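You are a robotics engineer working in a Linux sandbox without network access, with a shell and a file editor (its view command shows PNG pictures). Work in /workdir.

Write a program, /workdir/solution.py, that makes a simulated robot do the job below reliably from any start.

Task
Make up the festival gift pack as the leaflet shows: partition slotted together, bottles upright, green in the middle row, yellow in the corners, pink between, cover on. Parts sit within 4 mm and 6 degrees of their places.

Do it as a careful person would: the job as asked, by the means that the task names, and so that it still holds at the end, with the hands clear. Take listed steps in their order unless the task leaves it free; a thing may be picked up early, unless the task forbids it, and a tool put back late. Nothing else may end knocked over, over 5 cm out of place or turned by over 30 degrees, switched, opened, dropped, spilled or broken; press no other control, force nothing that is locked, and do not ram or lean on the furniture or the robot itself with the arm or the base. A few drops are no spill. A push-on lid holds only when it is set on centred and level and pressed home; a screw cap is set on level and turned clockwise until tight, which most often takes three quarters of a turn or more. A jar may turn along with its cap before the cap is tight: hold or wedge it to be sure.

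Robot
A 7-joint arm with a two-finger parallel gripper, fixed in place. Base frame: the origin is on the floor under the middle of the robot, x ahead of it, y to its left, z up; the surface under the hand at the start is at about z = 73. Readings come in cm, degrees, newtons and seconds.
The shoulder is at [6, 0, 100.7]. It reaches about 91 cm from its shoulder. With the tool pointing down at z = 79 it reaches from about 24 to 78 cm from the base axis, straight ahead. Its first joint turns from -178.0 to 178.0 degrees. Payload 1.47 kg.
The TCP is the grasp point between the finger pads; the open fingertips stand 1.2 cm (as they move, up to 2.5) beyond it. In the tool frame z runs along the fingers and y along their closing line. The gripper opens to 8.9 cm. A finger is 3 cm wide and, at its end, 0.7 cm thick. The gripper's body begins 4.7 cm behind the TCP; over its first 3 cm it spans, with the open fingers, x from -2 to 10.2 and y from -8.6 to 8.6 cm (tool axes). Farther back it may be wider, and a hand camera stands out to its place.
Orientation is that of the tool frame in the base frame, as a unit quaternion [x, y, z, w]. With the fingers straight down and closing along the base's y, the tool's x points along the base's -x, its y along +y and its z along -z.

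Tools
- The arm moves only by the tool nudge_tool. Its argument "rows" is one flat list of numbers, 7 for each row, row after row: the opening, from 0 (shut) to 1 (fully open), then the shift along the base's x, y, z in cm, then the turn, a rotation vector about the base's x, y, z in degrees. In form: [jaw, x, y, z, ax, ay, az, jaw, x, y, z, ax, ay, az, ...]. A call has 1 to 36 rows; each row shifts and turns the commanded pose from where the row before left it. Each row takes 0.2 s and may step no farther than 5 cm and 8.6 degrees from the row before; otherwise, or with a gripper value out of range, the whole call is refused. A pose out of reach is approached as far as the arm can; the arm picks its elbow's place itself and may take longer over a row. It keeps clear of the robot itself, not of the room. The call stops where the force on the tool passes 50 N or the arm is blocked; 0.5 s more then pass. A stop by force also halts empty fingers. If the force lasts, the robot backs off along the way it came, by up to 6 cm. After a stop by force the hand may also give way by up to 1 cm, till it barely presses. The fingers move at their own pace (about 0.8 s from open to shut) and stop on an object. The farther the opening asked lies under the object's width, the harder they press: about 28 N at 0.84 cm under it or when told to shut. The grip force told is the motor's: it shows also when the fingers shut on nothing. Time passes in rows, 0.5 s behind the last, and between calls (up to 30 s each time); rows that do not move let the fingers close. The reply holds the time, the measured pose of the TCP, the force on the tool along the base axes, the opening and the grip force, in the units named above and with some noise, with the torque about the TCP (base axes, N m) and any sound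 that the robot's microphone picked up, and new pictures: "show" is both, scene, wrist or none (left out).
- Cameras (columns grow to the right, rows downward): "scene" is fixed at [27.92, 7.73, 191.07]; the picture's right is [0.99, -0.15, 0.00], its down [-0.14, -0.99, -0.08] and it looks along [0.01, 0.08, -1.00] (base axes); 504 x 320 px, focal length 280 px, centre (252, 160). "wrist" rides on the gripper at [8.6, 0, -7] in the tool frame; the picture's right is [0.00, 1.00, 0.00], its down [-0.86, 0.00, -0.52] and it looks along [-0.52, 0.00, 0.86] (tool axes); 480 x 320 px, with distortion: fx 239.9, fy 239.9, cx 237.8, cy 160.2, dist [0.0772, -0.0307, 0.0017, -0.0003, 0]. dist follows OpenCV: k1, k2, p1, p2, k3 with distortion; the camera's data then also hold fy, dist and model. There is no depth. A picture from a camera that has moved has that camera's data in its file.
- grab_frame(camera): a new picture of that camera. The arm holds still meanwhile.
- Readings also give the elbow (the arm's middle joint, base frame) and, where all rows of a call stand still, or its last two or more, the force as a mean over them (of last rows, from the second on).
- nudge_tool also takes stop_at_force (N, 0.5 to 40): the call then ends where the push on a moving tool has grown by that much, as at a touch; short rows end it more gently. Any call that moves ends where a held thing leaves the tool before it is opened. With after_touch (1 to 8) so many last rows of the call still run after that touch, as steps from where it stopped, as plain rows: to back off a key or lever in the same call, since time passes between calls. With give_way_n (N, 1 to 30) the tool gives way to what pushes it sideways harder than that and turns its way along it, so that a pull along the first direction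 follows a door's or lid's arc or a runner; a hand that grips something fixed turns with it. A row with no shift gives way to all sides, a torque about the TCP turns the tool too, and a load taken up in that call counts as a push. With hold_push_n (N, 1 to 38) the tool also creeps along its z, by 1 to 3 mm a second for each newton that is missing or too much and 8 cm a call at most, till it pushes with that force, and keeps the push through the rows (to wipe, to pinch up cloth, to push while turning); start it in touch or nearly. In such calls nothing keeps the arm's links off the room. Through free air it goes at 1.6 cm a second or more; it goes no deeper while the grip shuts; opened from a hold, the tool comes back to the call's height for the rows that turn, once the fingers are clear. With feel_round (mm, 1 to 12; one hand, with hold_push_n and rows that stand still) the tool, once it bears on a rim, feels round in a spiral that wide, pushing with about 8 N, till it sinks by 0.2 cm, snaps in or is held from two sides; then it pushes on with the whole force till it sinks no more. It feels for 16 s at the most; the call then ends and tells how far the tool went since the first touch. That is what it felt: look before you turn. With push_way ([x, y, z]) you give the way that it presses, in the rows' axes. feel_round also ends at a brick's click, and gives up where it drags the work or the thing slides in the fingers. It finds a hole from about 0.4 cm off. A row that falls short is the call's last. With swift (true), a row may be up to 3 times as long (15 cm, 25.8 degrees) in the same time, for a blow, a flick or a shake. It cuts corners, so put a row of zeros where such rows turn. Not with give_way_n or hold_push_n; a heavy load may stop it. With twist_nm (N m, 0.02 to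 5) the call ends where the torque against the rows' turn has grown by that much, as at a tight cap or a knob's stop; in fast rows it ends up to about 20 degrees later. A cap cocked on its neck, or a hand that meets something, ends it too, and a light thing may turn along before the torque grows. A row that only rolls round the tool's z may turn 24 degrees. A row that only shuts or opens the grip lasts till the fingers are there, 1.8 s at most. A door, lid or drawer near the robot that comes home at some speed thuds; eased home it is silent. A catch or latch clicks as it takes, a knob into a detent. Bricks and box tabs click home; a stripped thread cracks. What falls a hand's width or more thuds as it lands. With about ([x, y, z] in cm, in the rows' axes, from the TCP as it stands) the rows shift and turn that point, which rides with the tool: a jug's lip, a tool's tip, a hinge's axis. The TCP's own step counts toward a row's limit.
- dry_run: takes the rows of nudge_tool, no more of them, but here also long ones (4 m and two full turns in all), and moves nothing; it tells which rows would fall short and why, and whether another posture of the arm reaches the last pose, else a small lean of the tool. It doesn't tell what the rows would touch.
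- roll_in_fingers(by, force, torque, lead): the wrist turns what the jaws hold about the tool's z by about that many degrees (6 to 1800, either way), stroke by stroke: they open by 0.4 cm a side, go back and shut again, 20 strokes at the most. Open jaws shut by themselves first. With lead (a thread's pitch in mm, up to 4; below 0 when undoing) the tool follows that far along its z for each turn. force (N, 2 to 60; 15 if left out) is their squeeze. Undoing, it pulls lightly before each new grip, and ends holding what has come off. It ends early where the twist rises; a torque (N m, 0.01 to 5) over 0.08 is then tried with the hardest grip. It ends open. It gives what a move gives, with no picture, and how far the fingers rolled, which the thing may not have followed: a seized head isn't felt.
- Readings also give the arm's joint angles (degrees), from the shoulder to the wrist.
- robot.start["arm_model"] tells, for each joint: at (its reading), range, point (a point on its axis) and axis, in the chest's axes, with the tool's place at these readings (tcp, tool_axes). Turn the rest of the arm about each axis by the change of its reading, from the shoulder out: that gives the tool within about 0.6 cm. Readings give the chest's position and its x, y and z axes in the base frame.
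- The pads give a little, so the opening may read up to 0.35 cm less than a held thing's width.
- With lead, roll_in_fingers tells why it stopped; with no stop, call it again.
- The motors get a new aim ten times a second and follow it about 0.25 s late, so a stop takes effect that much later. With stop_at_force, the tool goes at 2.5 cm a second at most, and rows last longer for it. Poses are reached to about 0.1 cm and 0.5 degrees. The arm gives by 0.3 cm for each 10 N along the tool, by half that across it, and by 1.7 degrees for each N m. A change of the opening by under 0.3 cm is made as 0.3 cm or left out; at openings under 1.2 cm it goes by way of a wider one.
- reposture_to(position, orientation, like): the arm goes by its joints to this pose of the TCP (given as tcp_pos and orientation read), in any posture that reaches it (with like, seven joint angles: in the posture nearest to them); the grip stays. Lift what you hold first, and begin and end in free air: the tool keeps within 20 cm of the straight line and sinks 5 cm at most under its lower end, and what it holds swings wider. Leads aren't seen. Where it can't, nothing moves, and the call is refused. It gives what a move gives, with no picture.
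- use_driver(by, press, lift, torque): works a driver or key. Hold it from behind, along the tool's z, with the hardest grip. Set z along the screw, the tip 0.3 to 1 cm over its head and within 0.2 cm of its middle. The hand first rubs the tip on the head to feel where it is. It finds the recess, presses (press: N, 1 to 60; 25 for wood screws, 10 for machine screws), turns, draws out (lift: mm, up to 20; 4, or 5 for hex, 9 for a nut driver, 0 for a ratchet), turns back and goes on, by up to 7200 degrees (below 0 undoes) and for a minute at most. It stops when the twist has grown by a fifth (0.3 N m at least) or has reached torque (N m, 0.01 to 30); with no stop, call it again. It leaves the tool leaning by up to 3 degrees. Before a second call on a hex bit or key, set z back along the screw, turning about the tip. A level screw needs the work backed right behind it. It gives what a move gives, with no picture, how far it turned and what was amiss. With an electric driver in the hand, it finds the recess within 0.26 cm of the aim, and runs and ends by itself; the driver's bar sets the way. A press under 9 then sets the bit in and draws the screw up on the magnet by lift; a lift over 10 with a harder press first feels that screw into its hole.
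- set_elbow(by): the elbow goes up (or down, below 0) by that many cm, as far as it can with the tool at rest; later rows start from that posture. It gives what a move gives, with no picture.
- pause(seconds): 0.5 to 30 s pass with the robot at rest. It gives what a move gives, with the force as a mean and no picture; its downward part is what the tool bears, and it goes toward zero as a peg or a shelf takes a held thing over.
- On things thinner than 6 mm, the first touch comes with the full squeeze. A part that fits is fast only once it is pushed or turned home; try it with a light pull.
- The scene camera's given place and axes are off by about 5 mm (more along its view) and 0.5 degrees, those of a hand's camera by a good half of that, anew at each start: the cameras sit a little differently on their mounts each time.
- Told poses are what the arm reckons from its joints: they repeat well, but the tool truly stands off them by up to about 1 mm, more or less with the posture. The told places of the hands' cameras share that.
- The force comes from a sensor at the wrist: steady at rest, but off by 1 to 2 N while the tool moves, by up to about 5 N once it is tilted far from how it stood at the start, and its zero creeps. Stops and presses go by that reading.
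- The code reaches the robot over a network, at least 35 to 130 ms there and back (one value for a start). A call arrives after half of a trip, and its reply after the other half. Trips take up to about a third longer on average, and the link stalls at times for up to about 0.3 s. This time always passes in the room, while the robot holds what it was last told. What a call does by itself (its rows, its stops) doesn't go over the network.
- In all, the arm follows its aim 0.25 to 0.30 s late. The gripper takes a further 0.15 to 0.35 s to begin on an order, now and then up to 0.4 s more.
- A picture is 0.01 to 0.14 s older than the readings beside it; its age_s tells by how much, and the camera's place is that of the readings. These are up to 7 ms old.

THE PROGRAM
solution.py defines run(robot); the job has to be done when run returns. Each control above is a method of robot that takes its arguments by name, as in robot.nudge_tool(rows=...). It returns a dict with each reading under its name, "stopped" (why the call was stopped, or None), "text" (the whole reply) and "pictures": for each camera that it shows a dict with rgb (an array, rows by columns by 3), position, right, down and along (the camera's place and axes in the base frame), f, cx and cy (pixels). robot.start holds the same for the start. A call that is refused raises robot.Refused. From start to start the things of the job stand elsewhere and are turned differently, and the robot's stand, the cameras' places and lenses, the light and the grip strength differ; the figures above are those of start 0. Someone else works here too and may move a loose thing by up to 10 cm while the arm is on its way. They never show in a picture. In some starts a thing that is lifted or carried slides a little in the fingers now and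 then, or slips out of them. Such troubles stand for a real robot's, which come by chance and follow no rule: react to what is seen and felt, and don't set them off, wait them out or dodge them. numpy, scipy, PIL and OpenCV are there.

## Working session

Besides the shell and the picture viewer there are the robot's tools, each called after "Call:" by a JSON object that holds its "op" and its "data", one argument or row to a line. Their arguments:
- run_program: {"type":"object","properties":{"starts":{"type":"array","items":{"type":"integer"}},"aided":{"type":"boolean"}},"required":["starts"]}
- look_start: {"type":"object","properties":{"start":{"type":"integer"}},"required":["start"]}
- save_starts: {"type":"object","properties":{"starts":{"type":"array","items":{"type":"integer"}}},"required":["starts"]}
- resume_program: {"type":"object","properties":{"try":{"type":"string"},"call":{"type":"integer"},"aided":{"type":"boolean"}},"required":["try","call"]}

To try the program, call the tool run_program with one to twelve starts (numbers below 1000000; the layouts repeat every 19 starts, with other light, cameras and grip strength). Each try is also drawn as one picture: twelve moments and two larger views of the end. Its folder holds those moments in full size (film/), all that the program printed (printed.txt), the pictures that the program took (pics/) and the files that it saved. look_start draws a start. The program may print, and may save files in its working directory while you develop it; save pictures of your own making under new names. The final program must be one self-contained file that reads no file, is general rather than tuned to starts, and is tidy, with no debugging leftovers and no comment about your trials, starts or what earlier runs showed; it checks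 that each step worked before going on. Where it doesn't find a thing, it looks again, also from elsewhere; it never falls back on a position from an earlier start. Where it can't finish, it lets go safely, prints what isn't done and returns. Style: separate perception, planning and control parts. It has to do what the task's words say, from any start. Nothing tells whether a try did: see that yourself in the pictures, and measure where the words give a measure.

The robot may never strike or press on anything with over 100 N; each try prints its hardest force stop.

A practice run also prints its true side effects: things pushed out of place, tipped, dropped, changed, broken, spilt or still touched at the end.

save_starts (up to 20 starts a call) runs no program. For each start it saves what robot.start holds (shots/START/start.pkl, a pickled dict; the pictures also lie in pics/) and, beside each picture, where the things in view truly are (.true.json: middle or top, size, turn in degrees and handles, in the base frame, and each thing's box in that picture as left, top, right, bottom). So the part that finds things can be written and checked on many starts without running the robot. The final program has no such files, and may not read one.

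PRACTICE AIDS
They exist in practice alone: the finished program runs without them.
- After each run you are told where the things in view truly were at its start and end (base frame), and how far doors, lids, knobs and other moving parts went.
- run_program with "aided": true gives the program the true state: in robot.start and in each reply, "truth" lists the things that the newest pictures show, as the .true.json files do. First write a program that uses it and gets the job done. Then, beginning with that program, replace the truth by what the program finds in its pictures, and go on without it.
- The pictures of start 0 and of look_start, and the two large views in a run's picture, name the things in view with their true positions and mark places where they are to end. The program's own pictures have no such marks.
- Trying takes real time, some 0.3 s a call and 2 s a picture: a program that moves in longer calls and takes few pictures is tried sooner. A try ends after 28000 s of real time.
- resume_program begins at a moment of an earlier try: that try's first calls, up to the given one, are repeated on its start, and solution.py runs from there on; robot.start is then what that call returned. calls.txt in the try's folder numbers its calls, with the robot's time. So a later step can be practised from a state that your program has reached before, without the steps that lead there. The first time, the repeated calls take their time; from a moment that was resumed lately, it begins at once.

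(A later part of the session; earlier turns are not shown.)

View /workdir/v/a.png

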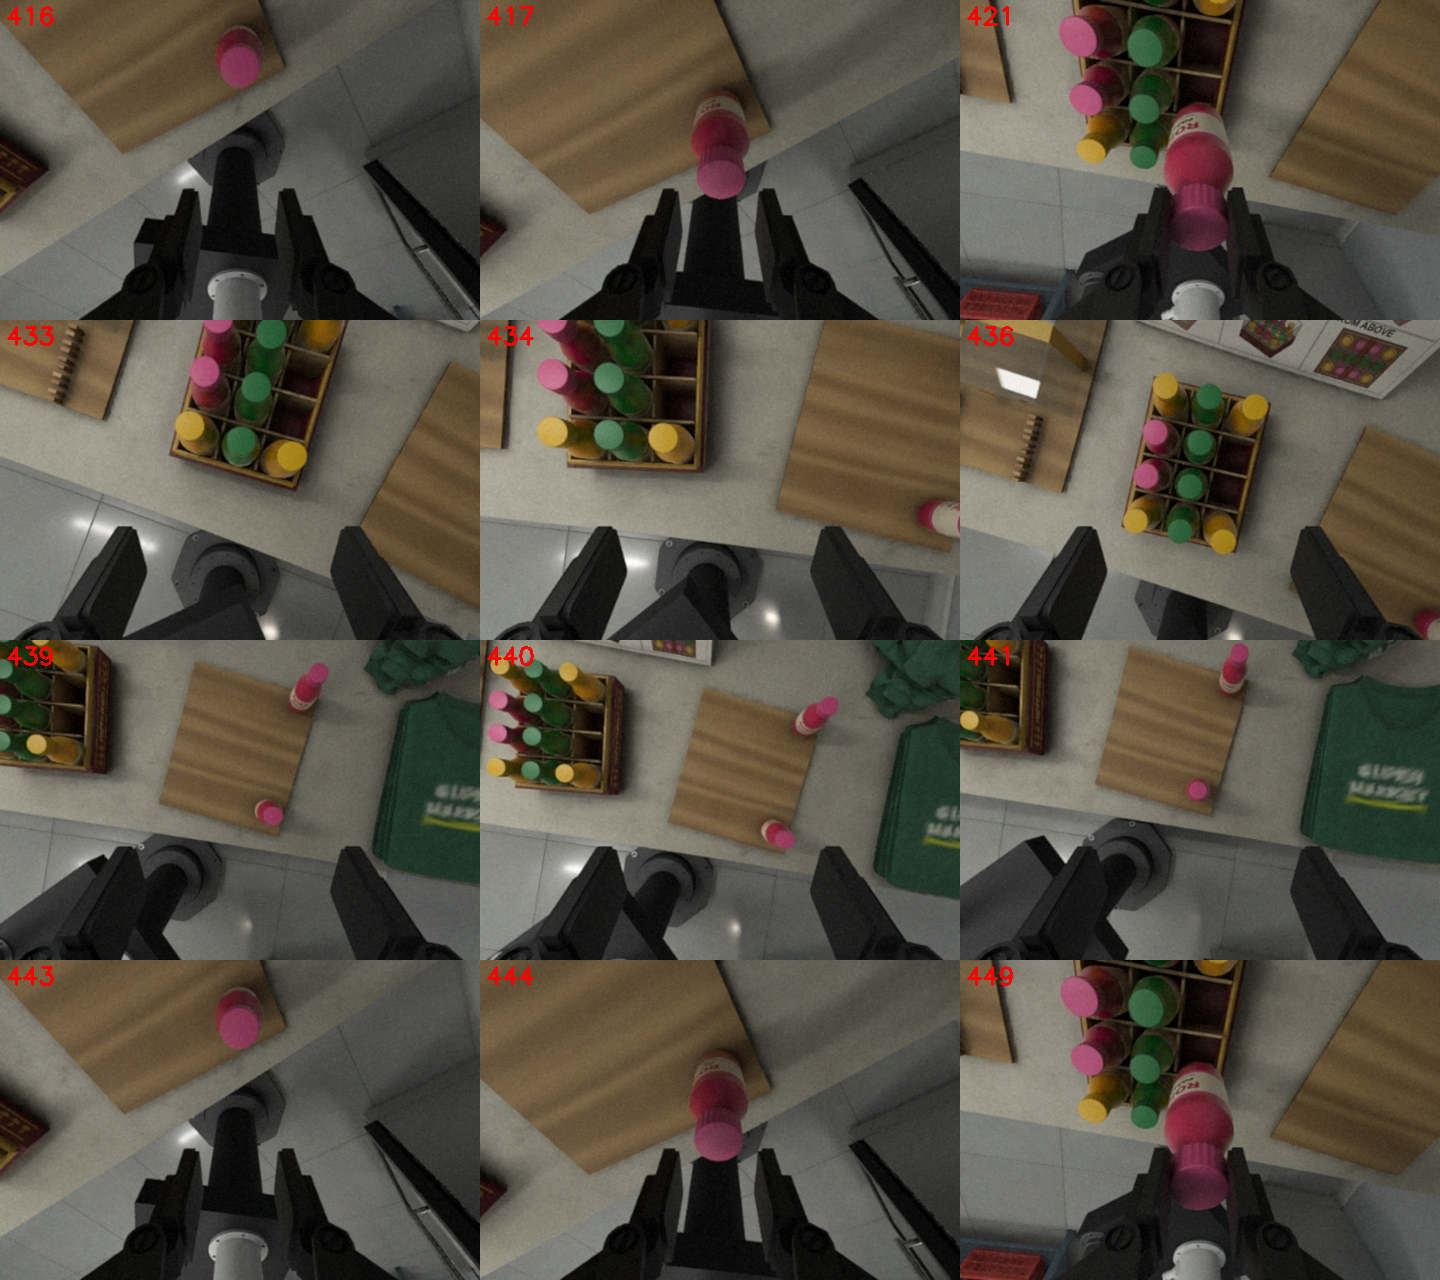

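```bash
cd /workdir; cmp solution.py final_v7a.py && echo same; python -c "import solution; print(solution.run)"; grep -n "^import\|^from" solution.py; grep -nEi "note\(|truth|open\(|pickle|debug|todo|trial|start [0-9]|earlier run" solution.py; grep -n "print(" solution.py
```

```text
same
<function run at 0x7f6b3e8620c0>
7:import contextlib
8:import functools
9:import itertools
10:import math
11:from dataclasses import dataclass, replace
13:import cv2
14:import numpy as np
15:from scipy.ndimage import gaussian_filter1d, map_coordinates
16:from scipy.optimize import least_squares
17:from scipy.spatial.transform import Rotation
304:    def footprint(self, z):
605:    plane, half = view.footprint(z)
617:    plane, half = view.footprint(z)
642:    plane, half = view.footprint(z)
1822:            caps += [f.pose[:3, 3] for _, f in find_caps([view], *view.footprint(self.table + BOARD + BOTTLE_HEIGHT))]
2210:            print(f'While putting a part back: {mishap}')
2515:            print(f'{place.name}: {mishap}')
2597:        print(f'Stopped: {trouble}.')
2598:        print('Not put in place:', ', '.join(place.name for place in job.to_do))
2602:        print('The gift pack is made up.')
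```

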